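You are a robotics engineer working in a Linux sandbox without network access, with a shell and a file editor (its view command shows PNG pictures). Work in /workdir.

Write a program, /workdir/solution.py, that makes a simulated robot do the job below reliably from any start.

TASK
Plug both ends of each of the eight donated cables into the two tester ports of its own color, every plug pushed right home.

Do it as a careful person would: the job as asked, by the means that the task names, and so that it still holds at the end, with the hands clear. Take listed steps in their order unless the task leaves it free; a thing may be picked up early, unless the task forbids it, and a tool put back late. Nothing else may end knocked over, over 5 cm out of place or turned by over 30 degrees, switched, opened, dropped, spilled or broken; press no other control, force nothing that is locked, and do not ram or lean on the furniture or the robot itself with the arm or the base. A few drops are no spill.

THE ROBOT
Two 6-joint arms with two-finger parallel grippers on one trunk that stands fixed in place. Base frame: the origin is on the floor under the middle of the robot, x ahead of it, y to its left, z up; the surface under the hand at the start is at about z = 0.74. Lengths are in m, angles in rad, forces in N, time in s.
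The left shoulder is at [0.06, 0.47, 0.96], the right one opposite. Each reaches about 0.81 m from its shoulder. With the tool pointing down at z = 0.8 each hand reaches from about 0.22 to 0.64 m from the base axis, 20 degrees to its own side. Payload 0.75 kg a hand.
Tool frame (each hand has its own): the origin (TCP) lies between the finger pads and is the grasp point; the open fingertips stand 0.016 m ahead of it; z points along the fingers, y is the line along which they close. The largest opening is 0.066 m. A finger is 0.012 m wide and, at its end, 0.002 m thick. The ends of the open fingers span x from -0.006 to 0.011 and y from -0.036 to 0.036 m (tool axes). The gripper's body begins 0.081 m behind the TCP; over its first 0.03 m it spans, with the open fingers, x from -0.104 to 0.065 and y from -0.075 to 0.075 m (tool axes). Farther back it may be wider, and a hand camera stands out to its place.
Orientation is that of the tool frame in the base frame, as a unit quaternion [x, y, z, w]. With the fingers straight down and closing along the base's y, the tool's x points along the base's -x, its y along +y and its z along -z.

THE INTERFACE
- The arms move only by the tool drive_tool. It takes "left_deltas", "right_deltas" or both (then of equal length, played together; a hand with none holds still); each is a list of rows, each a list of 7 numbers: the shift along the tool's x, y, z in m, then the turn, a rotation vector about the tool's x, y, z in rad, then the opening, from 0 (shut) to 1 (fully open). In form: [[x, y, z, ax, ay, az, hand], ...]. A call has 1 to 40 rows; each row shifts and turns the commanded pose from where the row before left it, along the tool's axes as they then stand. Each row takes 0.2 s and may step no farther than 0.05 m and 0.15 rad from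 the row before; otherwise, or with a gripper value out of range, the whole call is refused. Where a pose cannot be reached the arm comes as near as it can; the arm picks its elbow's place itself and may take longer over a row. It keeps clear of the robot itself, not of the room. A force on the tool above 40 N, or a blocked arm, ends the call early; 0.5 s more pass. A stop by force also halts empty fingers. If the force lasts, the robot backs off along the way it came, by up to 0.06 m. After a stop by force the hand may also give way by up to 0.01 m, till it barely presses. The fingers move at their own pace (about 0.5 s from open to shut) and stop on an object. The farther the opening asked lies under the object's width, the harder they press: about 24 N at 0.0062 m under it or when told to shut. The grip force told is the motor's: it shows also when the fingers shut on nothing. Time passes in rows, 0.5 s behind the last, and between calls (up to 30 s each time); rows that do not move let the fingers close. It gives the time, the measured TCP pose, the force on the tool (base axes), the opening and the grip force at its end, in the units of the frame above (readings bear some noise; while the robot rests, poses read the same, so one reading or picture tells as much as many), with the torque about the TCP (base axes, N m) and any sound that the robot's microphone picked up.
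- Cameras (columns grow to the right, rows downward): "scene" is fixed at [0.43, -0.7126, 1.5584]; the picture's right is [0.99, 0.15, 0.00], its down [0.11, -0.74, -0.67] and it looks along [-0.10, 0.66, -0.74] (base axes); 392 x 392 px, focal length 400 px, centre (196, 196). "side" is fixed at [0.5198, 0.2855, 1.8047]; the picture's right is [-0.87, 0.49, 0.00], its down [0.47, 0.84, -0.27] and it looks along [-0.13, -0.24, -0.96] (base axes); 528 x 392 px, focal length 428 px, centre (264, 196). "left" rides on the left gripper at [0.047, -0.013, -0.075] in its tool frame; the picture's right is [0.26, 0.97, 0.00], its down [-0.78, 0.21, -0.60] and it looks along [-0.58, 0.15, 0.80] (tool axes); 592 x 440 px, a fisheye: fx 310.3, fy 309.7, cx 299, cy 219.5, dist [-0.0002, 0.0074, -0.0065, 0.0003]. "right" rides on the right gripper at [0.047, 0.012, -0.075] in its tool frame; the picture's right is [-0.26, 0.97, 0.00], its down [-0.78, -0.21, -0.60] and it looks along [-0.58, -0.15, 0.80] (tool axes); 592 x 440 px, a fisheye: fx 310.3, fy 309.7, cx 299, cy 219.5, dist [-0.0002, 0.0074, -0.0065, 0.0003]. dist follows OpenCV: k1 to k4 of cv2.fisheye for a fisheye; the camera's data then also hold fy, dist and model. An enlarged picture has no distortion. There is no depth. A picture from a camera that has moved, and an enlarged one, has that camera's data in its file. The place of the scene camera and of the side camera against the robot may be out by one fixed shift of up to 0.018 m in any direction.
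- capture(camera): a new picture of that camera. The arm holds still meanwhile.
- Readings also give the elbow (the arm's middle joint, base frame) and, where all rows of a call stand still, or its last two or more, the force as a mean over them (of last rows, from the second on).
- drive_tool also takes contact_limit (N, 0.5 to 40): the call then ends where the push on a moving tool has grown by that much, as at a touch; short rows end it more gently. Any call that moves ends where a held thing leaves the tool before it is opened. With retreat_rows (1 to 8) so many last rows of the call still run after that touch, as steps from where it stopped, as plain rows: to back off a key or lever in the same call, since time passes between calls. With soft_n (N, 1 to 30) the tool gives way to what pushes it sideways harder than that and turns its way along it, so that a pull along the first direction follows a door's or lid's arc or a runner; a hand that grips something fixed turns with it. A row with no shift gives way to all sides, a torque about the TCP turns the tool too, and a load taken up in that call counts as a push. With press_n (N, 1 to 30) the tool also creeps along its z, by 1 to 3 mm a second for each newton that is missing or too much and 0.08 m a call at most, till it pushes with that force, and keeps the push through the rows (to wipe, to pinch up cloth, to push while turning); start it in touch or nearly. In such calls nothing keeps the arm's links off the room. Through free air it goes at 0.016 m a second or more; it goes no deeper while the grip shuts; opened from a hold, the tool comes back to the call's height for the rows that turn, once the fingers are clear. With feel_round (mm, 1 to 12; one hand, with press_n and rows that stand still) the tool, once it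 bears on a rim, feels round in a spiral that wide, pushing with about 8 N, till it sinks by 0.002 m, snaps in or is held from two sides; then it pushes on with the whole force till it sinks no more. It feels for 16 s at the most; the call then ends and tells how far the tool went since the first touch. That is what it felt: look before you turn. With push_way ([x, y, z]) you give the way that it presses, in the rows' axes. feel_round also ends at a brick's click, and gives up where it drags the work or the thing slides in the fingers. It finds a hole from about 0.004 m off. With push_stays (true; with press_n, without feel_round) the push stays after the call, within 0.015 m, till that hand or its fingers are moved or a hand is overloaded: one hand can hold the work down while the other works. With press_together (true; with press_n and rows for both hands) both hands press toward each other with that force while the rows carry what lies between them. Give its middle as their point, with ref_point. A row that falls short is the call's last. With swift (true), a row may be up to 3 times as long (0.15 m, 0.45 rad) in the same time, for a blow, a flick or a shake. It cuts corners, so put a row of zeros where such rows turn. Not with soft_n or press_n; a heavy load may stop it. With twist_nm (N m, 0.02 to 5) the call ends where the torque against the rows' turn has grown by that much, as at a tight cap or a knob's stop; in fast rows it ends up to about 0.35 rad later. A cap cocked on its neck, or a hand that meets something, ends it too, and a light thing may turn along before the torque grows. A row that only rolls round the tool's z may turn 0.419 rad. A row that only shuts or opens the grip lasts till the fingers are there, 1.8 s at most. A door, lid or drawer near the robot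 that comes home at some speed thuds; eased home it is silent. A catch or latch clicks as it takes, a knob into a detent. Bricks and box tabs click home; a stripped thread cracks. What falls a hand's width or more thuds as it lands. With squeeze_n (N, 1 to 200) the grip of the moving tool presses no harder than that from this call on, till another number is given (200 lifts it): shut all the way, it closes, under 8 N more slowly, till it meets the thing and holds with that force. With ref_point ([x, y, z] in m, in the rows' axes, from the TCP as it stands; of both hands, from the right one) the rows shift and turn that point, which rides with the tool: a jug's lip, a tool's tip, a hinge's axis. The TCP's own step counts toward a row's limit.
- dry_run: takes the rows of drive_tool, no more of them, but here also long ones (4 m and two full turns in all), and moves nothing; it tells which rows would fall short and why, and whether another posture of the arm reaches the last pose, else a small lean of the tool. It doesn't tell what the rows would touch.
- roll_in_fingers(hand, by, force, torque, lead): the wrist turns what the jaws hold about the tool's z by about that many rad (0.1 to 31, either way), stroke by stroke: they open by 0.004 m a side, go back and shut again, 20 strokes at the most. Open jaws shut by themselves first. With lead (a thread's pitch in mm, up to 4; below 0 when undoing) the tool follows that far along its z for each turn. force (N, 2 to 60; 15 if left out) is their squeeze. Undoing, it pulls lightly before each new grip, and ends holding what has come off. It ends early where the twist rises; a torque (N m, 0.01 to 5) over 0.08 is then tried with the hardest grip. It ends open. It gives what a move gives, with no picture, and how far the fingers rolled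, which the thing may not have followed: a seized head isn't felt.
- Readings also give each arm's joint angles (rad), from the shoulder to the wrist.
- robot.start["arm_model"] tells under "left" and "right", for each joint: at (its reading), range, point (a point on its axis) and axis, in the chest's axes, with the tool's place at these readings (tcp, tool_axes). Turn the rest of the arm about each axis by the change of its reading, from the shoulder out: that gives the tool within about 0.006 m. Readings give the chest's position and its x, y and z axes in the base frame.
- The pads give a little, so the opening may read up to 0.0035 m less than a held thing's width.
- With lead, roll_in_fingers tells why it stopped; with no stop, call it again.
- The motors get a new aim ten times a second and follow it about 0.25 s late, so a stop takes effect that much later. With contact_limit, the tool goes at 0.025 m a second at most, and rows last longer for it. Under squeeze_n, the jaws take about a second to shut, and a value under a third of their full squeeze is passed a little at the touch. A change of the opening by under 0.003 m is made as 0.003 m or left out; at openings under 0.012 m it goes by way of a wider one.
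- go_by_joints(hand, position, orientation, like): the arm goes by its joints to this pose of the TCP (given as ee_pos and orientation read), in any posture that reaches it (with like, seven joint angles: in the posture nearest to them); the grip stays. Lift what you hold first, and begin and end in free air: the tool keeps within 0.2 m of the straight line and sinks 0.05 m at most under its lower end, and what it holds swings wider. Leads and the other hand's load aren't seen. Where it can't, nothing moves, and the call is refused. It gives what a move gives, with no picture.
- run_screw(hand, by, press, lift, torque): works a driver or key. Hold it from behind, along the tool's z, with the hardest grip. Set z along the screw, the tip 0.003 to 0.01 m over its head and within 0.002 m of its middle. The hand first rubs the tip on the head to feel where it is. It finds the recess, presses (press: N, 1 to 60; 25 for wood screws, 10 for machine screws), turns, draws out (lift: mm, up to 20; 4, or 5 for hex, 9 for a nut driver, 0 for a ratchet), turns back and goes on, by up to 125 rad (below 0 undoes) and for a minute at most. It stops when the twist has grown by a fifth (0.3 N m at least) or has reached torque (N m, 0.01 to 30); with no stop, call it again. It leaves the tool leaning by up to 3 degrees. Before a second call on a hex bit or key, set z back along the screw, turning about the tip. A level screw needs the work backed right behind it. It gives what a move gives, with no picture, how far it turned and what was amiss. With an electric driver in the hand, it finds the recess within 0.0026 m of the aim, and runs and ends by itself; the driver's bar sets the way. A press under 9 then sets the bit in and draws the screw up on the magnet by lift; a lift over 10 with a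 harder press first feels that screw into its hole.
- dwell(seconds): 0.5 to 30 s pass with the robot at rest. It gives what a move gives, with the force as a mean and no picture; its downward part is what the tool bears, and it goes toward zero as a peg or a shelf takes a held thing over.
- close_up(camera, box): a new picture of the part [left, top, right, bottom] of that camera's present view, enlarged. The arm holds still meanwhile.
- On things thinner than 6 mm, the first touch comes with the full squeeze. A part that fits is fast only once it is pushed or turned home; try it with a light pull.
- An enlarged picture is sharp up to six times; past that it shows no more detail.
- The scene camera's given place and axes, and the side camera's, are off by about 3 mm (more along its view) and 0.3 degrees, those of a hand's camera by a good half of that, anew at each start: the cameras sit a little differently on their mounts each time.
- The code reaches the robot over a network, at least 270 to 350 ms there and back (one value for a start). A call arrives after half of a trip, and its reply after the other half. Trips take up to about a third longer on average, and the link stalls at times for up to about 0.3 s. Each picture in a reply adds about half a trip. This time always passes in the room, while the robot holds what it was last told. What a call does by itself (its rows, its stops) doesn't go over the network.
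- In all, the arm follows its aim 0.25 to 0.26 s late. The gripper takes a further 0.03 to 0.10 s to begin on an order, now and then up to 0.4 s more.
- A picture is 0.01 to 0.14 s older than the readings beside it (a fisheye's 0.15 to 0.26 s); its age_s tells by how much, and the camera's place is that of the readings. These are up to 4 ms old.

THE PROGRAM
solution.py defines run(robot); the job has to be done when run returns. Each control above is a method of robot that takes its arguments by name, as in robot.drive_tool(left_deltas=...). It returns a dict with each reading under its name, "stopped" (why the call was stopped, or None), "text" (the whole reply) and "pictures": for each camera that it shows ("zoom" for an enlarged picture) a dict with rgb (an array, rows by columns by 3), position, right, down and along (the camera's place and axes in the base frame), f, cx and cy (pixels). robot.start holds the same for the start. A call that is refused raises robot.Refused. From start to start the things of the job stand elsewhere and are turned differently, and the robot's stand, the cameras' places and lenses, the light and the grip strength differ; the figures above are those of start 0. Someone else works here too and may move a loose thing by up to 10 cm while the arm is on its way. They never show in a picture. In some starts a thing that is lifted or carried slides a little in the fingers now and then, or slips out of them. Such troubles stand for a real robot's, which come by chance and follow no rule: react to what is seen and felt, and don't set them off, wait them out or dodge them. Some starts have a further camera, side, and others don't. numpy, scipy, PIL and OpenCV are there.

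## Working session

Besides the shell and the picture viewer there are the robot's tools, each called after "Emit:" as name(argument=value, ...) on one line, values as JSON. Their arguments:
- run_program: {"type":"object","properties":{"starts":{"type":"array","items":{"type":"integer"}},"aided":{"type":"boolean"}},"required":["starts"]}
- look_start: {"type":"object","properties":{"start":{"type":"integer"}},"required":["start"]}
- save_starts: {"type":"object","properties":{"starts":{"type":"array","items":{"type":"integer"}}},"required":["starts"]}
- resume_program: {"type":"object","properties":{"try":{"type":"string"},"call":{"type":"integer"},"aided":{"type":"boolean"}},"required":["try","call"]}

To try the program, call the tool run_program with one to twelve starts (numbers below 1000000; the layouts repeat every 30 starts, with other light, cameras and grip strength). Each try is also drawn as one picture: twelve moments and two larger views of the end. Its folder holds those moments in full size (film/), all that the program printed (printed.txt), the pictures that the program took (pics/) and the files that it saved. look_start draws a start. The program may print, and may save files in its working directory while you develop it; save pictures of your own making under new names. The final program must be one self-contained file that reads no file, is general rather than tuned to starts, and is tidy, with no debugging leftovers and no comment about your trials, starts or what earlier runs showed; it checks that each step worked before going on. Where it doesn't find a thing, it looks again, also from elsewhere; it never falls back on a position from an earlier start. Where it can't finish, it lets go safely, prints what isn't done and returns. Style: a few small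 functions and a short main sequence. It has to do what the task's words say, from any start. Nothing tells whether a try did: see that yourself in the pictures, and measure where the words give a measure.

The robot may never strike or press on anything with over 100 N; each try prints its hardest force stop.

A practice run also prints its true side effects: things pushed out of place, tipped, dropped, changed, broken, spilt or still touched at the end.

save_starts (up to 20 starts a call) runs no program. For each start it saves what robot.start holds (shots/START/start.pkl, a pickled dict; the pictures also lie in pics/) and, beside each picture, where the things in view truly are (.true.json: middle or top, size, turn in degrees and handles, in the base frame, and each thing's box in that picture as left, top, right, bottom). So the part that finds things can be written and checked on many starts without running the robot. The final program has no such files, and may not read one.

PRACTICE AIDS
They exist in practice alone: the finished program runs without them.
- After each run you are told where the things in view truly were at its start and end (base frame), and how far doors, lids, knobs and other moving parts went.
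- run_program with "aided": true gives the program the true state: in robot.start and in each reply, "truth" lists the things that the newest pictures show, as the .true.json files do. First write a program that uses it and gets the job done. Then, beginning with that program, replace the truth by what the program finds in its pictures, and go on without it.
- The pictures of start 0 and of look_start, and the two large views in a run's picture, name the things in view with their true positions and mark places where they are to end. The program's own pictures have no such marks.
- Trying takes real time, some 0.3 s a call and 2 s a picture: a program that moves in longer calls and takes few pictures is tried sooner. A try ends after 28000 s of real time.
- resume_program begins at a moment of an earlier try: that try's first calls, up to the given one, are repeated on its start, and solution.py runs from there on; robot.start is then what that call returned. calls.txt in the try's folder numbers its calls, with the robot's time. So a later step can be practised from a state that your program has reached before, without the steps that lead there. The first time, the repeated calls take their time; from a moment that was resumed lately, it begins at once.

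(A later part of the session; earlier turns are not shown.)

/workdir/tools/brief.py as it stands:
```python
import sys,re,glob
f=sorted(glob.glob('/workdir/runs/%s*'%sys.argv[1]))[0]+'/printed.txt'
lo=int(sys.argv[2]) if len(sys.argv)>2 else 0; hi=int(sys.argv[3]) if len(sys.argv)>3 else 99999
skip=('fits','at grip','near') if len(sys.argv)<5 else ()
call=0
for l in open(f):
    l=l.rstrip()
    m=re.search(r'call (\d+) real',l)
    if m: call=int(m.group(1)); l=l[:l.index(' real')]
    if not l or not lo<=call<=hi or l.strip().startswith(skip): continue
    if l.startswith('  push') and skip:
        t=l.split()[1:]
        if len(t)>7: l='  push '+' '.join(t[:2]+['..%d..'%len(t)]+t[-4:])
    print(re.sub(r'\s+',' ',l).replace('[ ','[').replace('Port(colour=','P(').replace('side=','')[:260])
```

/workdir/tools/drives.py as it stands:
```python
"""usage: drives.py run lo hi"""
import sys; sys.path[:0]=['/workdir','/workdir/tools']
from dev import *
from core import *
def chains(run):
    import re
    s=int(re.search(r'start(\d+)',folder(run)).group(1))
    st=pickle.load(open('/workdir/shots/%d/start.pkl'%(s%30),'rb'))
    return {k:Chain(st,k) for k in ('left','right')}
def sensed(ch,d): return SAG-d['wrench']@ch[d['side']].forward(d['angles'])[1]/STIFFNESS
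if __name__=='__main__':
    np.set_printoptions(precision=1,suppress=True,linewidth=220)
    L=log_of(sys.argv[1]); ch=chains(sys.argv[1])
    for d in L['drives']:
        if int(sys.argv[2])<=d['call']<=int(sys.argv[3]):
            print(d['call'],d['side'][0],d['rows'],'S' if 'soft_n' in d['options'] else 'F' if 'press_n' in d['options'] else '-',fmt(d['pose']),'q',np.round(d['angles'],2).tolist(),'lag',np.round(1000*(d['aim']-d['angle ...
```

```bash
cd /workdir && python3 tools/brief.py 027_start31 0 330; echo; python3 tools/brief.py 027_start36 469 520
```

```text
red t=36 call 22
 survey 2 red(-92 231 -37) red(-126 198 -37) blu(-104 323 29) blu(-136 360 29)
 clear blue
 inspect network [-140.4 356.4 6.8 0. 0. 32.6] share 0.94
 to [-215. 360. 0.] left tilt 0 skew 0
 width 13.9 of 15.0 along -2.0 gaps [12. 12.]
red t=68 call 38
 survey 2 red(-92 231 -37) red(-126 199 -37) blu(-165 316 15) blu(-204 363 22)
 clear blue
 inspect network [-168.3 314.4 6.9 0. 0. 13.8] share 0.94
 to [-215. 300. 0.] left tilt 0 skew 0
 width 13.9 of 15.0 along -2.0 gaps [12. 11.5]
red t=91 call 52
 survey 2 red(-92 231 -37) red(-126 199 -37) blu(-210 302 0) blu(-208 361 7)
 inspect USB-A [-93.8 232.5 5.4 -0. 0. -38.9] share 0.94
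 insert P(0, 1) left effort 26 tilt 14 roll 0
 width 15.8 of 17.0 along -2.0 gaps [12. 12.]
 measure [0.7 0.1 -0.5 -0. 0.3 0. ] share 0.39
 measure [0.2 0.5 0. 0. 0.3 -0. ] share 0.39
 push 0.2,0.5,0.2@0/9 1.3,0.4,0.3@0/7 ..13.. 4.9,0.0,-0.1@11/23 6.8,-0.1,-0.1@13/22 9.2,-0.1,-0.1@12/25 SNAP
red t=146 call 91
 survey 2 red(-122 198 -52) blu(-184 322 15) blu(-207 363 7)
 clear blue
 inspect network [-186.1 321.8 6.4 0.2 2.7 12.1] share 0.82
 to [-225. 320. 0.] left tilt -10 skew 0
 width 13.9 of 15.0 along -2.0 gaps [12. 12.]
red t=177 call 107
 survey 2 red(-121 202 -59) blu(-217 320 0) blu(-210 365 0)
 inspect USB-C [-122.2 203.2 5.1 0. -0. -62.6] share 0.94
 insert P(0, -1) left effort 26 tilt 20 roll 0
 width 12.8 of 14.0 along -2.0 gaps [12. 12.]
 measure [1.7 0.7 0.4 0. -0.5 0. ] share 0.37
 measure [0.2 0.1 0.1 0. -0.3 0. ] share 0.36
 push -0.9,0.3,-0.5@0/10 -0.6,-0.1,-0.2@0/11 ..13.. 3.6,-0.0,-0.3@10/25 3.8,-0.1,-0.4@12/24 6.0,-0.1,-0.5@14/24 SNAP
red t=232 call 145
 port 1 [-0.4 0.1 -0. -0. 0. 0.4] share 0.30
 port -1 [-0.7 0.1 -0.1 -0. -0. -0.1] share 0.28
blue t=234 call 148
 survey 2 blu(-217 320 0) blu(-208 366 7) yel(-54 172 0) yel(-53 128 0) ora(-92 76 -7) ora(-102 31 -15)
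 spread
 inspect network [-220.3 320. 6.9 0. 0. 0.8] share 0.94
 to [-225. 170. 0.] left tilt -20 skew 0
 width 13.9 of 15.0 along -2.0 gaps [12. 12.]
blue t=264 call 163
 survey 2 blu(-223 173 -22) blu(-225 344 37) yel(-54 173 7) yel(-53 128 0) ora(-91 76 -7) ora(-103 32 -15)
 inspect network [-228.8 341.3 6.9 0. 0. 35.7] share 0.94
 inspect network [-228.4 340.9 6.9 0. 0. 35.6] share 0.94
 to [-145. 250. 0.] left tilt -29 skew 0
 width 13.9 of 15.0 along -2.0 gaps [12. 12.]
 SETBACK stopped in row 18 (left hand): the force on the tool passed its limit at 40 N (the readings are from after the stop); the commanded pose is now the measured one
 recover stopped in row 5 (left hand): the force on the tool passed its limit at 45 N (the readings are from after the stop); the commanded pose is now the measured one
 recover stopped in row 5 (left hand): the force on the tool passed its limit at 44 N (the readings are from after the stop); the commanded pose is now the measured one
blue t=304 call 187
 port 1 [0. 0. 0. 0. 0. 0.] share 0.00
 port -1 [0. 0. 0. 0. 0. 0.] share 0.00
 survey 2 blu(-222 173 -22) blu(-173 240 -15) yel(-54 173 7) yel(-54 128 0) ora(-92 76 -7) ora(-104 32 -7)
 inspect network [-175.2 239.6 6.9 -0. 0. -19.6] share 0.95
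 insert P(1, 1) left effort 27 tilt 14 roll 0
 width 13.9 of 15.0 along -2.0 gaps [12. 12.]
 measure [1.4 0.9 -0. 0. 0.1 -0. ] share 0.38
 measure [0.2 -0. -0.4 0. -0.1 -0. ] share 0.38
 push 0.5,-0.5,0.6@0/9 2.0,-0.2,0.5@0/9 ..13.. 8.7,0.2,0.3@6/19 9.4,0.1,0.1@7/18 13.0,-0.0,0.4@9/17 SNAP
blue t=361 call 228
 survey 2 blu(-222 173 -22) yel(-54 173 7) yel(-54 128 0) ora(-91 76 -7) ora(-103 32 -7)
 inspect network [-224.9 174.8 6.9 0. 0. -19.1] share 0.94
 to [-145. 200. 0.] left tilt 0 skew 0
 width 13.9 of 15.0 along -2.0 gaps [12. 12.]
blue t=391 call 244
 survey 2 blu(-137 184 -29) yel(-54 172 7) yel(-53 128 0) ora(-91 76 -7) ora(-103 32 -7)
 inspect network [-138.5 185.1 6.9 0. -0. -29.8] share 0.94
 insert P(1, -1) left effort 27 tilt 14 roll 0
 width 13.9 of 15.0 along -2.0 gaps [12. 12.]
 measure [0.8 0.7 -0.3 0. 0.1 -0. ] share 0.38
 measure [0.2 0.4 -0.1 0. 0.2 -0. ] share 0.38
 push 1.0,0.9,-0.4@0/10 2.2,0.2,-0.1@0/9 ..16.. 8.1,-0.3,-0.5@14/24 9.7,-0.2,-0.1@16/24 12.8,-0.1,0.1@16/28 SNAP
blue t=449 call 285
 port 1 [0.2 0.3 -0.1 -0. -0. -1.3] share 0.28
 port -1 [-0.6 0.2 -0.1 -0. -0. -0. ] share 0.29
yellow t=451 call 288
 survey 2 yel(-56 128 7) yel(-53 173 7) ora(-103 32 -7) ora(-92 77 -7)
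 inspect small jack [-57.7 173.5 6.1 -0. -0. 7.2] share 0.91
 insert P(2, 1) left effort 26 tilt 25 roll 0
 width 10.8 of 12.2 along -2.0 gaps [12. 12.]
 measure [1.4 0.7 0.7 -0. -0.3 0. ] share 0.26
 measure [1. -0.5 0.5 -0. 0.8 0. ] share 0.26
 push -0.9,0.0,-0.0@0/9 -1.0,-0.4,-1.0@0/11 ..19.. 9.1,-1.4,0.4@17/26 9.4,-1.6,0.5@19/30 16.7,-0.7,3.3@21/27 SNAP

purple t=758 call 469
 survey 2 whi(-104 -163 0) whi(-112 -120 -7) pur(-209 -346 -29) pur(-211 -182 15)
 inspect barrel [-211. -345.6 6.4 0. -0. -28.7] share 0.92
 inspect barrel [-211. -345.6 6.4 0. -0. -28.8] share 0.92
 to [-135. -250. 0.] right tilt -20 skew 0
 width 11.6 of 12.8 along -2.0 gaps [12. 12.]
 SETBACK stopped in row 18 (right hand): the force on the tool passed its limit at 48 N (the readings are from after the stop); the commanded pose is now the measured one
 recover stopped in row 6 (right hand): the force on the tool passed its limit at 57 N (the readings are from after the stop); the commanded pose is now the measured one
 recover stopped in row 5 (right hand): the force on the tool passed its limit at 54 N (the readings are from after the stop); the commanded pose is now the measured one
purple t=799 call 493
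 missed by 13 494
 port 1 [0. 0. 0. 0. 0. 0.] share 0.00
 port -1 [0. 0. 0. 0. 0. 0.] share 0.00
 survey 2 whi(-105 -163 -7) whi(-112 -120 -7) pur(-200 -171 29) pur(-157 -241 22)
 inspect barrel [-158. -241.7 6.4 -0. -0. 19.4] share 0.91
 to [-135. -250. 0.] right tilt 0 skew 0
 width 11.6 of 12.8 along -2.0 gaps [12. 12.]
purple t=827 call 510
 survey 2 whi(-104 -163 0) whi(-112 -120 -7) pur(-197 -168 29) pur(-134 -248 15)
 inspect barrel [-136.3 -247.5 6.4 -0. -0. 18.4] share 0.92
 insert P(6, -1) right effort 27 tilt 14 roll 0
 width 11.6 of 12.8 along -2.0 gaps [12. 12.]
 measure [-0.3 0.9 0.4 -0. -0.1 0. ] share 0.28
 measure [0.2 -0. 0.5 0. 0.3 0. ] share 0.28
 push 0.3,-0.2,-0.1@0/7 1.1,0.1,-0.1@0/8 ..17.. 8.4,0.7,-0.5@17/26 9.0,0.4,-0.3@17/30 10.6,0.6,-0.4@18/30 SNAP
```

```bash
cd /workdir && ls runs/027_start31; head -5 runs/027_start31/calls.txt; for s in 31 36 42; do echo == $s; grep -n -i "stop" runs/027_start$s/calls.txt | cut -c1-250 | head -14; done
```

```text
calls.txt
film
film.png
log.pkl
pics
printed.txt
solution.py
state_1014.z
state_1040.z
state_1044.z
state_1048.z
state_1051.z
state_1054.z
state_1058.z
state_1061.z
state_1064.z
state_1068.z
state_107.z
state_1097.z
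state_1125.z
state_1153.z
state_1157.z
state_1161.z
state_1164.z
state_1167.z
state_1171.z
state_1174.z
state_1177.z
state_1181.z
state_145.z
state_148.z
state_163.z
state_187.z
state_22.z
state_228.z
state_244.z
state_285.z
state_288.z
state_332.z
state_376.z
state_379.z
state_38.z
state_395.z
state_411.z
state_447.z
state_487.z
state_490.z
state_505.z
state_52.z
state_543.z
state_581.z
state_584.z
state_588.z
state_611.z
state_632.z
state_690.z
state_737.z
state_740.z
state_785.z
state_823.z
state_826.z
state_845.z
state_903.z
state_91.z
state_959.z
state_987.z
1 5.5 s drive_tool
2 8.3 s drive_tool
3 8.6 s capture
4 11.4 s drive_tool
5 11.7 s capture
== 31
== 36
== 42
```

```bash
cd /workdir && python3 tools/drives.py 027_start31 170 187; python3 tools/drives.py 027_start36 478 494; python3 tools/drives.py 027_start42 542 560
```

```text
171 l 2 - [-230.8  342.5   85.5  179.6    0.  -144.5] q [0.47, -0.03, 2.51, -0.07, 0.71, 1.02] lag [ 3  5  4  2  1 -8] sensed [ 3 -3  4 -1  5 -6] F [ 1. -0.  2.] w49.9 
174 l 9 - [-213.4  350.7   40.  -179.9  -30.4 -144.7] q [0.13, 0.39, 2.26, 0.35, 0.99, 0.35] lag [-7  2  5 -5 -2  2] sensed [ 1 -4  0  1 -5 -1] F [-0.  0.  2.] w24.0 
175 l 6 S [-214.3  348.1   31.7 -179.7  -30.3 -144.8] q [0.14, 0.41, 2.26, 0.37, 0.96, 0.34] lag [ 0 -3 14 -5 -3  4] sensed [ 2 -2  4 -2  2 -2] F [ 1. -0.  2.] w24.0 
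176 l 7 S [-214.8  350.4   34.  -179.9  -30.  -144. ] q [0.13, 0.4, 2.27, 0.36, 0.96, 0.35] lag [  1   1  11 -10   0   2] sensed [ 8 -2  6  1  5 -4] F [3. 1. 2.] w24.0 
177 l 5 S [-221.9  345.1   17.2  180.   -30.  -144.5] q [0.15, 0.45, 2.28, 0.39, 0.9, 0.32] lag [ 1  0 14 -8 -4  1] sensed [ 4 -2  4  0  1  1] F [2. 1. 3.] w24.0 
178 l 3 - [-222.3  345.2   17.   179.8  -30.1 -144.5] q [0.15, 0.45, 2.28, 0.39, 0.9, 0.32] lag [ 0 -2 14 -6 -5 -1] sensed [ 4  0  5 -1  1  1] F [2. 1. 4.] w13.9 
179 l 19 - [-158.9  243.8   33.1  178.9  -33.1  179.8] q [0.5, 0.67, 1.71, 0.18, 1.34, 0.29] lag [0 0 0 0 0 0] sensed [-4 -5 11 -6 23  0] F [ 6. -5. -3.] w13.9 stopped in row 18 (left hand): the force on the to
180 l 2 - [-158.9  244.3   33.2  178.9  -33.1  179.8] q [0.5, 0.67, 1.71, 0.18, 1.34, 0.29] lag [ 1 -5 -1  1  0  1] sensed [ 3 -7 13 -2 34  1] F [ 8. -5. -5.] w13.9 
181 l 6 - [-158.8  239.3   36.5  177.9  -33.2 -179.1] q [0.51, 0.67, 1.69, 0.18, 1.35, 0.32] lag [0 0 0 0 0 0] sensed [-6 -5  6 -7 16 -3] F [ 2. -3. -2.] w13.9 stopped in row 5 (left hand): the force on the too
182 l 2 - [-159.   240.6   37.   177.8  -33.3 -179.1] q [0.51, 0.67, 1.69, 0.18, 1.35, 0.32] lag [ 2 -5 -2  2 -2  1] sensed [-3 -9  7 -4 24 -1] F [ 4. -4. -5.] w13.9 
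183 l 6 - [-158.9  237.3   41.   178.2  -33.  -179.1] q [0.52, 0.66, 1.69, 0.18, 1.36, 0.32] lag [0 0 0 0 0 0] sensed [-5 -6 -4  0 -5 -1] F [-3.  1.  1.] w13.9 stopped in row 5 (left hand): the force on the too
184 l 3 - [-158.9  238.9   40.9  178.   -33.  -179.5] q [0.52, 0.66, 1.69, 0.17, 1.36, 0.32] lag [ 0  0  0  8 -2  4] sensed [ 1 -8  0  1  7  2] F [ 0.  0. -2.] w22.9 
185 l 5 - [-147.2  240.   100.8  178.   -32.9 -179.9] q [0.5, 0.56, 1.63, 0.16, 1.52, 0.34] lag [  3 -17  -9   2   2  11] sensed [ -4 -14  -5  -1   6   5] F [-2.  0. -5.] w22.9 
187 l 2 - [-200.9  306.5  247.7  179.9    0.1  179.9] q [0.54, -0.24, 2.07, -0.07, 1.34, 0.46] lag [  7 -15  -3  -1   4   6] sensed [-1 -5 12  1 23  4] F [ 7. -4.  2.] w22.9 
480 r 7 - [-199.8 -350.7   43.  -180.   -20.4  151.4] q [0.07, 0.3, 2.3, 0.22, 0.87, 0.36] lag [-6  2  6 -1 -2 -3] sensed [ 1 -3  1 -2 -3 -3] F [0. 0. 3.] w21.9 
481 r 6 S [-201.6 -349.6   35.4 -180.   -20.1  151.2] q [0.07, 0.32, 2.31, 0.23, 0.84, 0.36] lag [-1  6  7  1 -2 -7] sensed [ 4 -2  4  1  1 -3] F [ 2. -1.  3.] w21.9 
482 r 7 S [-200.6 -351.4   35.9 -179.9  -20.2  151.2] q [0.06, 0.32, 2.31, 0.23, 0.84, 0.35] lag [ 0  3  9  1 -7 -6] sensed [ 4 -2  4  1  0 -1] F [ 2. -1.  4.] w21.9 
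483 r 5 S [-206.  -347.8   18.3 -180.   -20.1  151.2] q [0.08, 0.37, 2.33, 0.25, 0.77, 0.34] lag [  0   3  12   0 -10  -7] sensed [ 4 -2  4  0  0 -3] F [ 2. -1.  3.] w21.9 
484 r 3 - [-206.9 -347.5   17.9 -180.   -20.1  151.2] q [0.08, 0.37, 2.33, 0.25, 0.77, 0.34] lag [-2  3  8 -1 -6 -6] sensed [ 4  1  9 -4  5 -4] F [4. 0. 4.] w11.6 
485 r 19 - [-150.5 -244.9   32.4 -178.9  -23.1 -179.7] q [0.42, 0.54, 1.9, 0.13, 1.1, 0.3] lag [0 0 0 0 0 0] sensed [-7 -7  9 -9 24 -4] F [ 5.  5. -4.] w11.2 stopped in row 18 (right hand): the force on the t
486 r 2 - [-150.8 -246.1   32.7 -178.8  -23.1 -179.6] q [0.42, 0.54, 1.9, 0.13, 1.1, 0.3] lag [ 1 -4 -3  3  0  1] sensed [ -4 -11   3  -5  20  -3] F [ 2.  3. -6.] w11.2 
487 r 6 - [-149.8 -244.8   37.5 -179.3  -22.3 -179.5] q [0.42, 0.52, 1.91, 0.13, 1.1, 0.3] lag [0 0 0 0 0 0] sensed [ 0 -8 -2 -1  0 -4] F [-1. -0. -1.] w11.2 stopped in row 6 (right hand): the force on the to
488 r 2 - [-150.2 -245.2   37.8 -179.2  -22.3 -179.4] q [0.42, 0.52, 1.91, 0.13, 1.1, 0.3] lag [-1 -5 -2  2 -1  0] sensed [ 1 -9  0  0  4 -2] F [ 1.  0. -2.] w11.2 
489 r 6 - [-146.2 -243.8   43.9 -179.3  -21.7 -179.7] q [0.42, 0.51, 1.9, 0.13, 1.11, 0.31] lag [0 0 0 0 0 0] sensed [  4   4   4  -1  12 -19] F [-3. -1.  4.] w11.2 stopped in row 5 (right hand): the force on the to
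490 r 3 - [-146.4 -243.8   44.  -179.3  -21.7 -179.7] q [0.42, 0.51, 1.9, 0.13, 1.11, 0.31] lag [ 0  1 -1  0  0  0] sensed [ 0 -1  5  0  7 -2] F [1. 1. 2.] w20.2 
491 r 5 - [-138.6 -244.7  100.8 -179.3  -21.3 -179.1] q [0.42, 0.39, 1.85, 0.11, 1.27, 0.32] lag [  0 -14 -13   3   8  12] sensed [ -2 -14  -5   0   5   1] F [-1. -0. -5.] w20.2 
493 r 2 - [-201.6 -265.   248.3 -179.6   -0.3 -180. ] q [0.54, -0.25, 2.08, -0.03, 1.33, 0.53] lag [  4 -18   1   0  -4   3] sensed [ 2 -5 12  4 24  5] F [7. 3. 2.] w20.2 
494 r 8 - [-106.9 -229.6  129.8 -179.    13.2 -179.5] q [0.56, 0.13, 2.1, -0.23, 0.75, 0.68] lag [  8  -8  -7 -10  -9  15] sensed [  9  -7 -12   2 -26   4] F [-5. -5.  1.] w65.5 
542 r 5 - [-148.8 -288.6   47.2  179.9    7.   131.4] q [0.56, 0.3, 2.21, -0.14, 0.63, 1.63] lag [-4  6  7 -3  1  0] sensed [ 2 -2  3  2  1  2] F [ 1. -0.  3.] w18.9 
543 r 7 S [-147.6 -290.6   38.2  179.9    7.1  131.5] q [0.55, 0.32, 2.21, -0.15, 0.6, 1.63] lag [-6  5  7 -1  1  2] sensed [-6 -3  1  1 -1  8] F [-1.  0.  3.] w18.9 
544 r 7 S [-147.  -289.9   39.3  180.     7.   131.1] q [0.55, 0.32, 2.21, -0.15, 0.61, 1.64] lag [-7  5  9 -2 -1 -1] sensed [-4 -2  4 -2  4 -1] F [0. 1. 2.] w18.9 
545 r 7 S [-146.8 -290.8   38.7 -179.8    7.   131.4] q [0.55, 0.33, 2.2, -0.15, 0.61, 1.63] lag [-6  1 14 -4 -6  3] sensed [-1  0  6  2  4  3] F [2. 1. 4.] w18.9 
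546 r 5 S [-146.9 -292.2   20.7  180.     6.8  131.4] q [0.55, 0.38, 2.21, -0.16, 0.54, 1.64] lag [ -6   5  11 -10  -5  10] sensed [-4  0  5 -1  4  1] F [1. 2. 4.] w18.9 
547 r 3 - [-146.5 -292.6   20.4  179.9    6.9  131.4] q [0.54, 0.38, 2.21, -0.16, 0.54, 1.64] lag [-5  4 10 -6 -3  7] sensed [-4  4  8  0  4  1] F [1. 2. 7.] w11.5 
548 r 22 - [-133.  -225.6   58.2 -178.     8.4  169.9] q [0.69, 0.35, 2.05, -0.15, 0.68, 1.08] lag [0 0 0 0 0 0] sensed [15 -6 11  8 24 -1] F [ 8.  2. -4.] w11.7 stopped in row 18 (right hand): the arm was blocke
549 r 2 - [-132.8 -226.2   60.7 -178.2    8.7  169.9] q [0.68, 0.34, 2.06, -0.15, 0.68, 1.08] lag [ 1  4 -6  3  3 -2] sensed [ 7 -6 11  6 22  1] F [ 7.  3. -3.] w11.7 
550 r 9 - [-136.  -234.1   26.9  179.2    8.1  178.8] q [0.64, 0.4, 2.13, -0.1, 0.5, 0.86] lag [18 28 -6  5 11 -7] sensed [31  3  9 11  7 -5] F [ 6. -3.  4.] w11.7 
551 r 3 - [-135.  -236.4   25.7  179.4    8.   178.7] q [0.64, 0.4, 2.13, -0.1, 0.5, 0.85] lag [24 24 -5  7 10 -5] sensed [37  2  6 14  1 -1] F [ 6. -6.  5.] w18.1 
552 r 6 - [-139.  -242.3  105.3  178.8    8.4  178. ] q [0.63, 0.17, 2.12, -0.05, 0.72, 0.8] lag [ 12  10 -30  -1   8   2] sensed [ 17 -17  -9   9  -4  -2] F [ 2. -3. -7.] w20.3 
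553 r 3 - [-107.8 -225.4  136.9 -179.6   14.2 -179.3] q [0.65, 0.17, 2.01, -0.16, 0.78, 0.84] lag [ -5  13 -28 -10   3   9] sensed [  4 -13  -6   1  -7   3] F [-0. -1. -3.] w65.8 
556 r 8 - [-253.3 -223.9  194.8  179.1    0.8 -179.8] q [0.87, -0.16, 2.17, 0.06, 1.11, 0.92] lag [-7  6  0  6 10 -5] sensed [ 1 -7 10  2 27  4] F [ 5.  6. -1.] w65.8 
558 r 6 - [-152.3 -223.8  191.6  179.6    0.1  180. ] q [0.65, 0.08, 1.9, 0.07, 1.16, 0.7] lag [ -9  15 -14  -3   6  -7] sensed [ -4  -8 -11  -1 -23  -4] F [-6. -4. -1.] w65.8 
560 r 7 - [-249.9 -136.3  190.5 -179.7    0.4 -179.8] q [1.02, 0.09, 1.89, 0.05, 1.16, 1.08] lag [  2  11 -12   6   2   0] sensed [  2  -8 -12   3 -23   3] F [-3. -7. -1.] w65.8 
```

```bash
cd /workdir && python3 tools/brief.py 027_start42 400 720; python3 tools/maps.py 027_start42 400-720 -450 0 4
```

```text
yellow t=714 call 427
 port 1 [-0.2 0.5 0.3 -0. 0.1 -0.9] share 0.25
 port -1 [-0.2 0.5 0.3 -0. 0.1 -0.7] share 0.27
pink t=715 call 430
 survey 3 whi(-143 -136 0) whi(-146 -88 0) pur(-57 -259 -22) pur(-80 -299 -22) pin(-45 -175 0) pin(-52 -130 -7)
 clear purple
 inspect barrel [-83.1 -297.6 6.4 -0. -0. -23.4] share 0.91
 to [-215. -300. 0.] right tilt 14 skew 0
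 width 11.4 of 12.8 along -2.0 gaps [12. 12.]
pink t=752 call 449
 survey 3 whi(-144 -136 0) whi(-146 -89 0) pur(-134 -248 -22) pur(-202 -308 -37) pin(-52 -130 0) pin(-45 -176 -7)
 inspect barrel [-50.4 -174.9 6.4 -0. -0. -2.9] share 0.91
 insert P(7, -1) right effort 26 tilt 14 roll 0
 width 11.4 of 12.8 along -2.0 gaps [12. 12.]
 measure [0.9 0.3 0.3 -0. 0.1 -0. ] share 0.27
 measure [0. -0.3 0.4 -0. 0.5 0. ] share 0.27
 push 0.1,-0.1,-0.5@0/9 0.9,0.0,-0.7@0/9 ..17.. 8.0,0.2,-0.8@16/30 10.4,-0.1,0.0@17/30 15.3,-0.1,1.8@16/27 SNAP
pink t=815 call 492
 survey 3 whi(-118 -224 -22) whi(-144 -91 7) pur(-201 -310 -37) pur(-131 -254 -22) pin(-50 -131 37)
 inspect USB-A [-53.8 -132.1 5.4 -0. 0. 39.2] share 0.95
 insert P(7, 1) right effort 26 tilt 20 roll 0
 width 15.8 of 17.0 along -2.0 gaps [12. 12.]
 measure [0.4 0.5 0.1 -0. -0. 0. ] share 0.41
 measure [-0.1 -0.5 0. -0. -0. 0. ] share 0.41
 push 0.3,0.4,-0.5@0/7 0.8,0.5,-0.5@0/11 ..11.. 4.5,0.1,-0.7@8/20 4.9,0.2,-0.7@9/21 7.2,-0.3,-0.4@11/17 SNAP
pink t=874 call 531
 port 1 [-1.6 0.1 -0. 0. -0. 0.1] share 0.38
 port -1 [0.5 0.3 0.3 0. 0.1 -1.9] share 0.27
purple t=876 call 534
 survey 2 gre(-84 -28 22) gre(-76 -76 -135) whi(-144 -91 7) whi(-119 -295 -45) pur(-194 -321 -37) pur(-136 -300 -45)
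 spread
 inspect barrel [-140.3 -296.4 6.4 0. -0. -48.7] share 0.91
 to [-135. -170. 0.] right tilt 7 skew 0
 width 11.5 of 12.8 along -8.0 gaps [4. 12.]
 SETBACK stopped in row 18 (right hand): the arm was blocked; the commanded pose is now the measured one
 missed by 9 550
purple t=913 call 552
 missed by 8 553
 port 1 [0. 0. 0. 0. 0. 0.] share 0.00
 port -1 [0. 0. 0. 0. 0. 0.] share 0.00
 survey 2 gre(-84 -28 22) gre(-75 -76 -135) whi(-99 -224 -45) whi(-94 -121 15) pur(-190 -325 -45) pur(-126 -238 -15)
 wait for white
white t=921 call 559
 survey 2 gre(-62 -71 15) gre(-91 -33 -135) ora(-72 21 0) whi(-96 -226 -45) whi(-93 -123 7) pur(-125 -238 -15) pur(-191 -324 -45)
 inspect USB-C [-103.1 -222.1 11.9 91.1 19.8 -40.2] share 0.68
 insert P(5, -1) right effort 26 tilt 25 roll 0
 width 9.3 of 14.0 along -2.0 gaps [12. 10.]
 SETBACK the fingers don't hold the plug by its sides
 missed by 38 573
 recover the arm fell short
 missed by 41 574
 recover the arm fell short
 missed by 55 576
 recover the arm fell short
white t=956 call 578
 missed by 11 579
 port 1 [0. 0. 0. 0. 0. 0.] share 0.00
 port -1 [0. 0. 0. 0. 0. 0.] share 0.00
 survey 2 gre(-63 -70 15) gre(-94 -35 -135) ora(-76 21 0) whi(-94 -173 -29) whi(-103 -122 22) pur(-125 -238 -15) pur(-188 -327 -45)
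 inspect USB-C [-98.3 -171.5 5.1 -0. -0. -31.9] share 0.92
 insert P(5, -1) right effort 26 tilt 25 roll 0
 width 13.0 of 14.0 along -2.0 gaps [12. 12.]
 measure [1. 0.1 0.5 -0. -0.5 -0. ] share 0.26
 measure [-0.2 0.4 -0.5 -0. -5.2 -0. ] share 0.35
 push -0.4,0.4,0.3@0/11 0.0,0.6,0.2@0/11 ..9.. 2.2,0.7,-0.1@5/18 2.9,0.8,0.3@7/14 4.7,0.9,0.2@8/19 SNAP
white t=1026 call 625
 survey 2 gre(-62 -71 15) gre(-92 -33 -142) ora(-70 21 0) whi(-74 -109 82) pur(-189 -326 -45) pur(-126 -238 -15)
 missed by 9 630
 inspect USB-C [-76.1 -111.5 5.1 -0. -0. 82.6] share 0.72
 insert P(5, 1) right effort 27 tilt 29 roll 0
 width 13.0 of 14.0 along -2.0 gaps [12. 12.]
 measure [9.2 0.4 0.3 -0. -0.9 0. ] share 0.21
 measure [-0.4 -0.2 -0.1 -0. -1.3 0. ] share 0.35
 push -0.7,0.7,0.5@0/11 0.4,1.5,0.2@0/11 ..10.. 5.4,0.8,-0.2@7/9 5.6,0.7,-0.3@4/16 7.0,0.7,-0.1@6/16 SNAP
white t=1084 call 661
 port 1 [0.2 0.2 0.1 -0. 0. -0.9] share 0.30
 port -1 [-3.6 5.7 -0.4 0. -0.1 -19. ] share 0.18
 askew [-3.2 6.4 -4.5 4.6 -11.1 -19.6] [1.3 -0.2 -0.6] share 0.29
 press width 6.7 tilt 25 [1.1 -1.8 0.7 0.6 0.4 0.4]
 push 0.0,0.6,-10.4@0/11 no
white t=1108 call 677
 port 1 [-0.1 0.3 0.1 -0. 0. -0.8] share 0.30
 port -1 [-2. 6.1 -0.4 0. -0.1 -19.7] share 0.16
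 askew [-3. 7. -3.6 5.4 -8.9 -21.3] [1.4 -0.1 -0.6] share 0.30
 press width 6.7 tilt 25 [2.3 -2.1 1.3 0.4 0.5 0.2]
 push 0.1,0.7,-9.7@0/11 no
white t=1130 call 692
 port 1 [-0.3 0.4 0.1 -0. 0. -0.9] share 0.30
 port -1 [-0.8 4.8 -0.3 0. -0.1 -18.4] share 0.23
 askew [-4.3 6.3 -1.6 6.2 -4.8 -17.8] [0.7 0.3 0. ] share 0.34
 press width 6.4 tilt 25 [0.7 -4.3 2.4 1.3 0.9 0.9]
 push 1.8,0.4,-8.7@0/6 no
white t=1154 call 708
 port 1 [-0.4 0.2 0. -0. 0. -0.5] share 0.29
 port -1 [-6.7 4.5 0.3 0. 0.1 -12.2] share 0.33
purple t=1155 call 711
 survey 2 gre(-84 -28 22) gre(-76 -71 -135) pur(-191 -324 -45) pur(-127 -237 -15)
 spread
 inspect barrel [-127.6 -237.4 6.4 -0. -0. -14.1] share 0.91
 to [-125. -200. 0.] right tilt 7 skew 0
 width 11.4 of 12.8 along -5.0 gaps [12. 3.]
9
```

View /workdir/v/a.png

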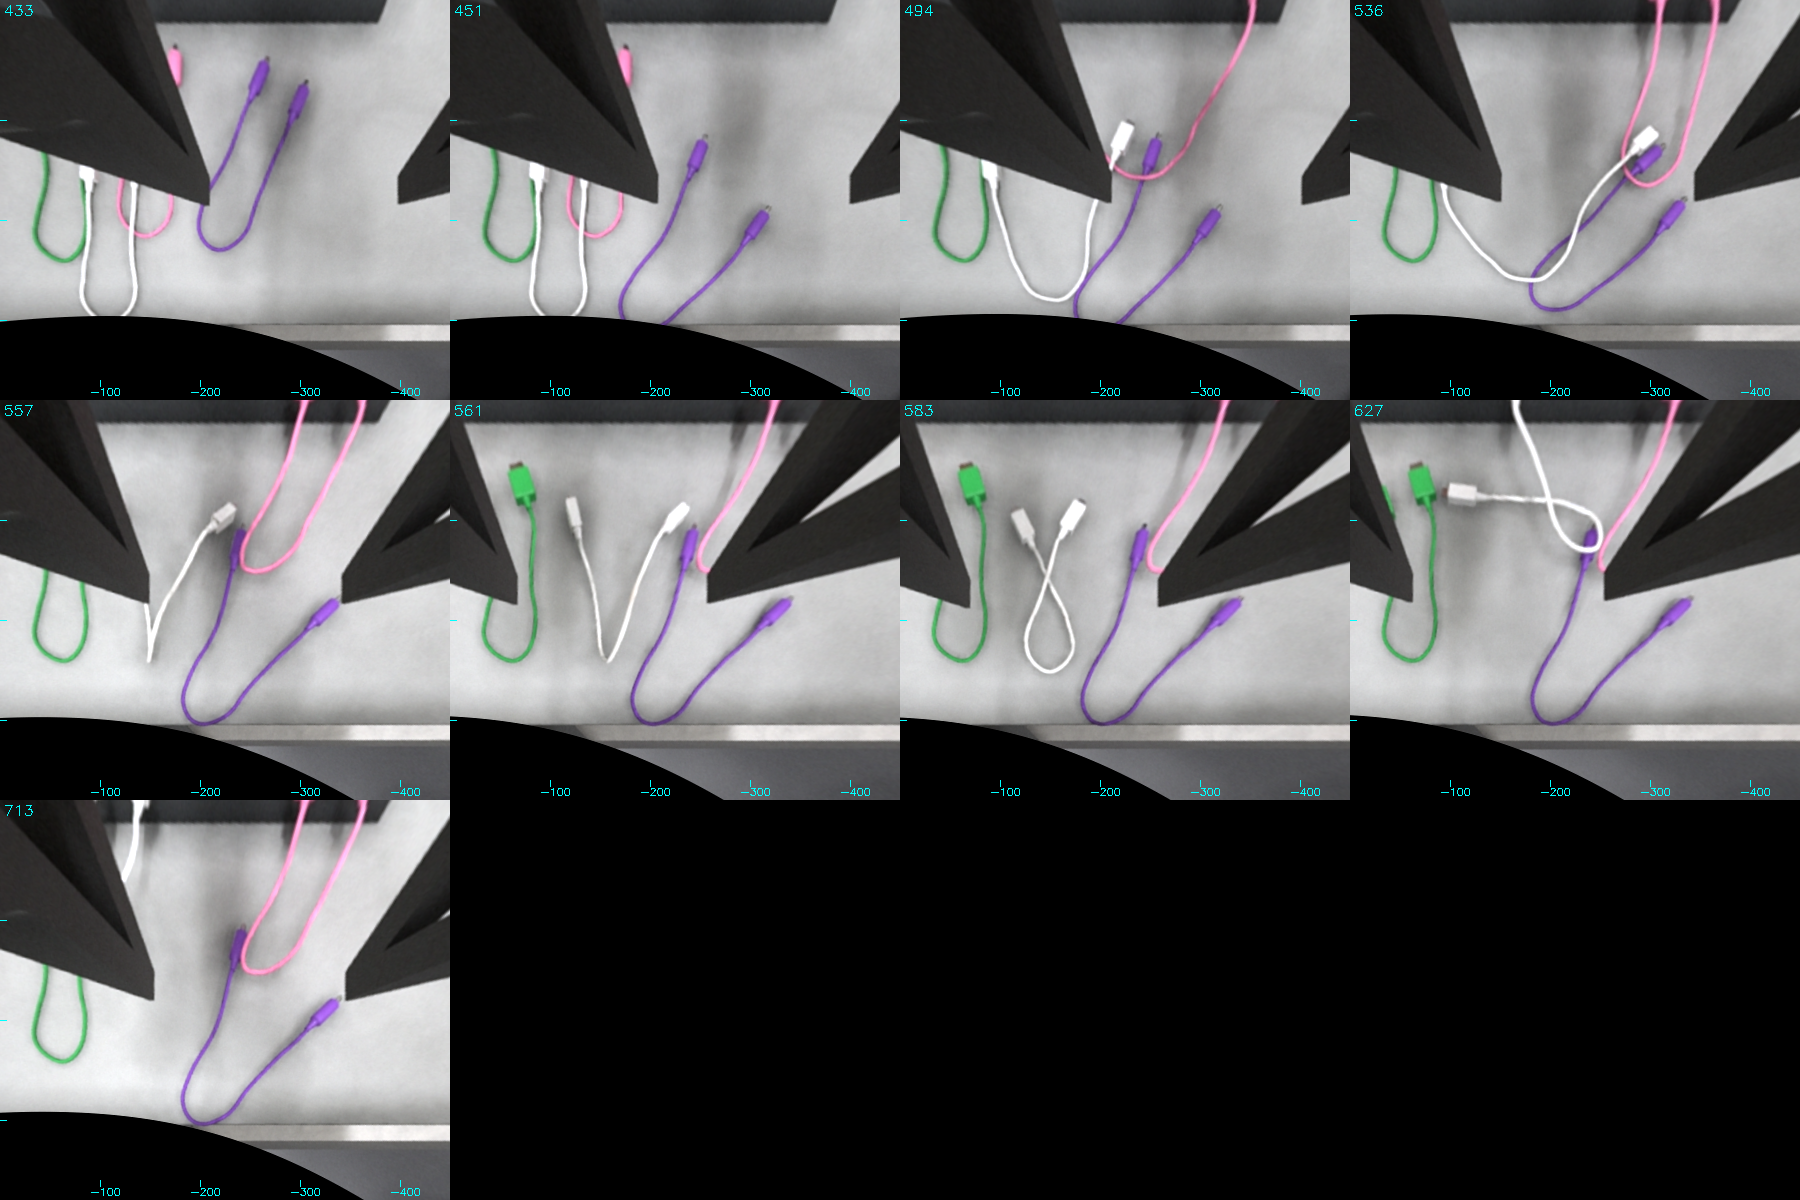

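```bash
cd /workdir && python3 tools/brief.py 027_start35 100 200 | cut -c1-200; python3 tools/brief.py 027_start35 590 760| cut -c1-200; python3 tools/maps.py 027_start35 370-800 -300 200 4
```

```text
red t=220 call 133
 port 1 [0.3 0.2 0. 0. 0. 0.6] share 0.29
 port -1 [0.4 -0. 0. 0. 0. 0.1] share 0.28
blue t=222 call 136
 survey 3 blu(-183 312 45) blu(-198 321 52) yel(-94 155 -22) yel(-114 123 -22) ora(-119 61 -7)
 spread
 inspect network [-185.6 311.6 6.9 -0. 0. 45.2] share 0.69
 to [-185. 170. 0.] left tilt 0 skew 0
 SETBACK the fingers met something
blue t=253 call 152
 port 1 [0. 0. 0. 0. 0. 0.] share 0.00
 port -1 [0. 0. 0. 0. 0. 0.] share 0.00
 survey 6 blu(-199 318 45) yel(-113 123 -22) yel(-95 155 -22) ora(-117 62 -7)
 inspect network [-200.1 318.5 6.9 -0. 0. 44.6] share 0.94
 inspect network [-200.1 318.8 6.9 0. 0. 44.8] share 0.83
 to [-135. 250. 0.] left tilt 0 skew 0
 width 12.2 of 15.0 along -21.0 gaps [12. 8.]
blue t=316 call 184
 survey 2 blu(-135 252 7) blu(-182 313 45) yel(-94 155 -22) yel(-114 124 -22) ora(-119 61 -7)
 spread
 inspect network [-137.7 252.2 6.9 -0. 0. 4.5] share 0.94
 to [-125. 200. 0.] left tilt 7 skew 0
 width 13.9 of 15.0 along -2.0 gaps [12. 12.]
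blue t=342 call 199
 survey 2 blu(-119 203 -7) blu(-182 313 45) yel(-95 156 -22) yel(-113 123 -22) ora(-119 61 -7)
 missed by 9 204
 inspect network [-184.8 311.2 6.9 -0. 0. 44.7] share 0.93
 insert P(1, 1) left effort 27 tilt 25 roll 0
 width 13.9 of 15.0 along -2.0 gaps [12. 12.]
 measure [0.3 0.4 -0. -0. -0.1 0. ] share 0.42
 measure [-0.1 -0. 0. 0. -0.6 0. ] share 0.41
 push 0.8,0.2,0.6@0/8 2.7,-0.2,0.6@0/10 ..12.. 9.1,0.3,0.6@4/17 11.5,0.6,0.4@6/12 12.7,0.4,0.4@4/20 SNAP
white t=971 call 592
 survey 2 gre(-57 -126 -15) gre(-51 -81 -15) ora(-127 18 0) ora(-120 63 0) whi(-124 -161 15) whi(-139 -116 7)
 wait for green
green t=978 call 596
 survey 4 gre(-57 -126 -15) gre(-62 -77 135) ora(-118 62 -7) ora(-126 17 -7) whi(-139 -117 7)
 clear orange
 inspect large jack [-129.9 18.9 7.4 -0. -0. -3.2] share 0.92
 to [-215. 20. 0.] left tilt 40 skew 0
 width 13.3 of 14.7 along -2.0 gaps [12. 12.]
green t=1025 call 618
 survey 4 gre(-58 -126 -15) gre(-62 -77 135) ora(-202 17 -7) ora(-170 62 -7) whi(-139 -117 7)
 clear orange
 inspect large jack [-173.9 62.6 7.4 0. -0. -9.4] share 0.93
 to [-215. 60. 0.] left tilt 22 skew 0
 width 13.6 of 14.7 along -2.0 gaps [12. 12.]
green t=1066 call 639
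 survey 4 gre(-58 -126 -15) gre(-64 -76 135) ora(-208 62 0) ora(-204 18 0) whi(-139 -117 7)
 SETBACK the plug is out of reach
green t=1085 call 649
 port 1 [0. 0. 0. 0. 0. 0.] share 0.00
 port -1 [0. 0. 0. 0. 0. 0.] share 0.00
 survey 4 gre(-58 -126 -15) gre(-63 -77 135) ora(-209 62 0) ora(-205 18 0) whi(-139 -117 7)
 SETBACK the plug is out of reach
green t=1111 call 662
 port 1 [0. 0. 0. 0. 0. 0.] share 0.00
 port -1 [0. 0. 0. 0. 0. 0.] share 0.00
 survey 4 gre(-58 -126 -15) gre(-64 -76 135) ora(-209 62 0) ora(-204 18 0) whi(-138 -117 7)
 SETBACK the plug is out of reach
green t=1136 call 675
 port 1 [0. 0. 0. 0. 0. 0.] share 0.00
 port -1 [0. 0. 0. 0. 0. 0.] share 0.00
 survey 4 gre(-57 -126 -15) gre(-51 -81 -15) ora(-209 62 0) ora(-207 18 -7) whi(-139 -117 7)
 inspect video [-54.6 -80.4 5.9 -0. -0. -15.8] share 0.95
 to [-145. 70. 0.] right tilt 40 skew 0
 width 19.7 of 21.0 along -2.0 gaps [12. 12.]
 missed by 8 699
green t=1181 call 699
 survey 2 gre(-134 72 29) gre(-86 -99 -29) ora(-221 37 7) ora(-211 61 0) whi(-138 -116 7)
 inspect video [-136.2 72.6 5.9 0. -0. 33.3] share 0.95
 insert P(3, 1) left effort 34 tilt 45 roll 0
 width 19.7 of 21.0 along -2.0 gaps [12. 12.]
 measure [0.6 0.7 0. -0.1 -0. 0. ] share 0.50
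 measure [0.1 -0.3 -0.1 -0.1 -0.6 0. ] share 0.51
 push 0.7,0.7,0.4@0/11 1.7,-0.3,0.5@0/13 ..12.. 5.4,0.8,0.3@8/17 7.3,0.8,0.3@10/21 8.5,0.8,0.2@10/21 SNAP
green t=1247 call 738
 survey 2 gre(-82 -97 -52) ora(-220 43 15) ora(-210 62 0) whi(-138 -116 7)
 inspect video [-85.3 -94.5 5.9 0. -0. -53.9] share 0.93
 insert P(3, -1) left effort 44 tilt 45 roll 0
 width 19.7 of 21.0 along -2.0 gaps [12. 12.]
 measure [1.9 0.2 1.1 0. -0.9 -0. ] share 0.36
 measure [0.3 0.2 0.4 0.1 -0.4 -0. ] share 0.53
 push 0.6,-1.1,0.5@0/12 0.9,-1.2,0.5@0/16 ..14.. 6.0,0.8,-0.4@11/22 6.3,0.9,-0.5@13/21 10.0,1.2,-0.4@15/14 SNAP
16
```

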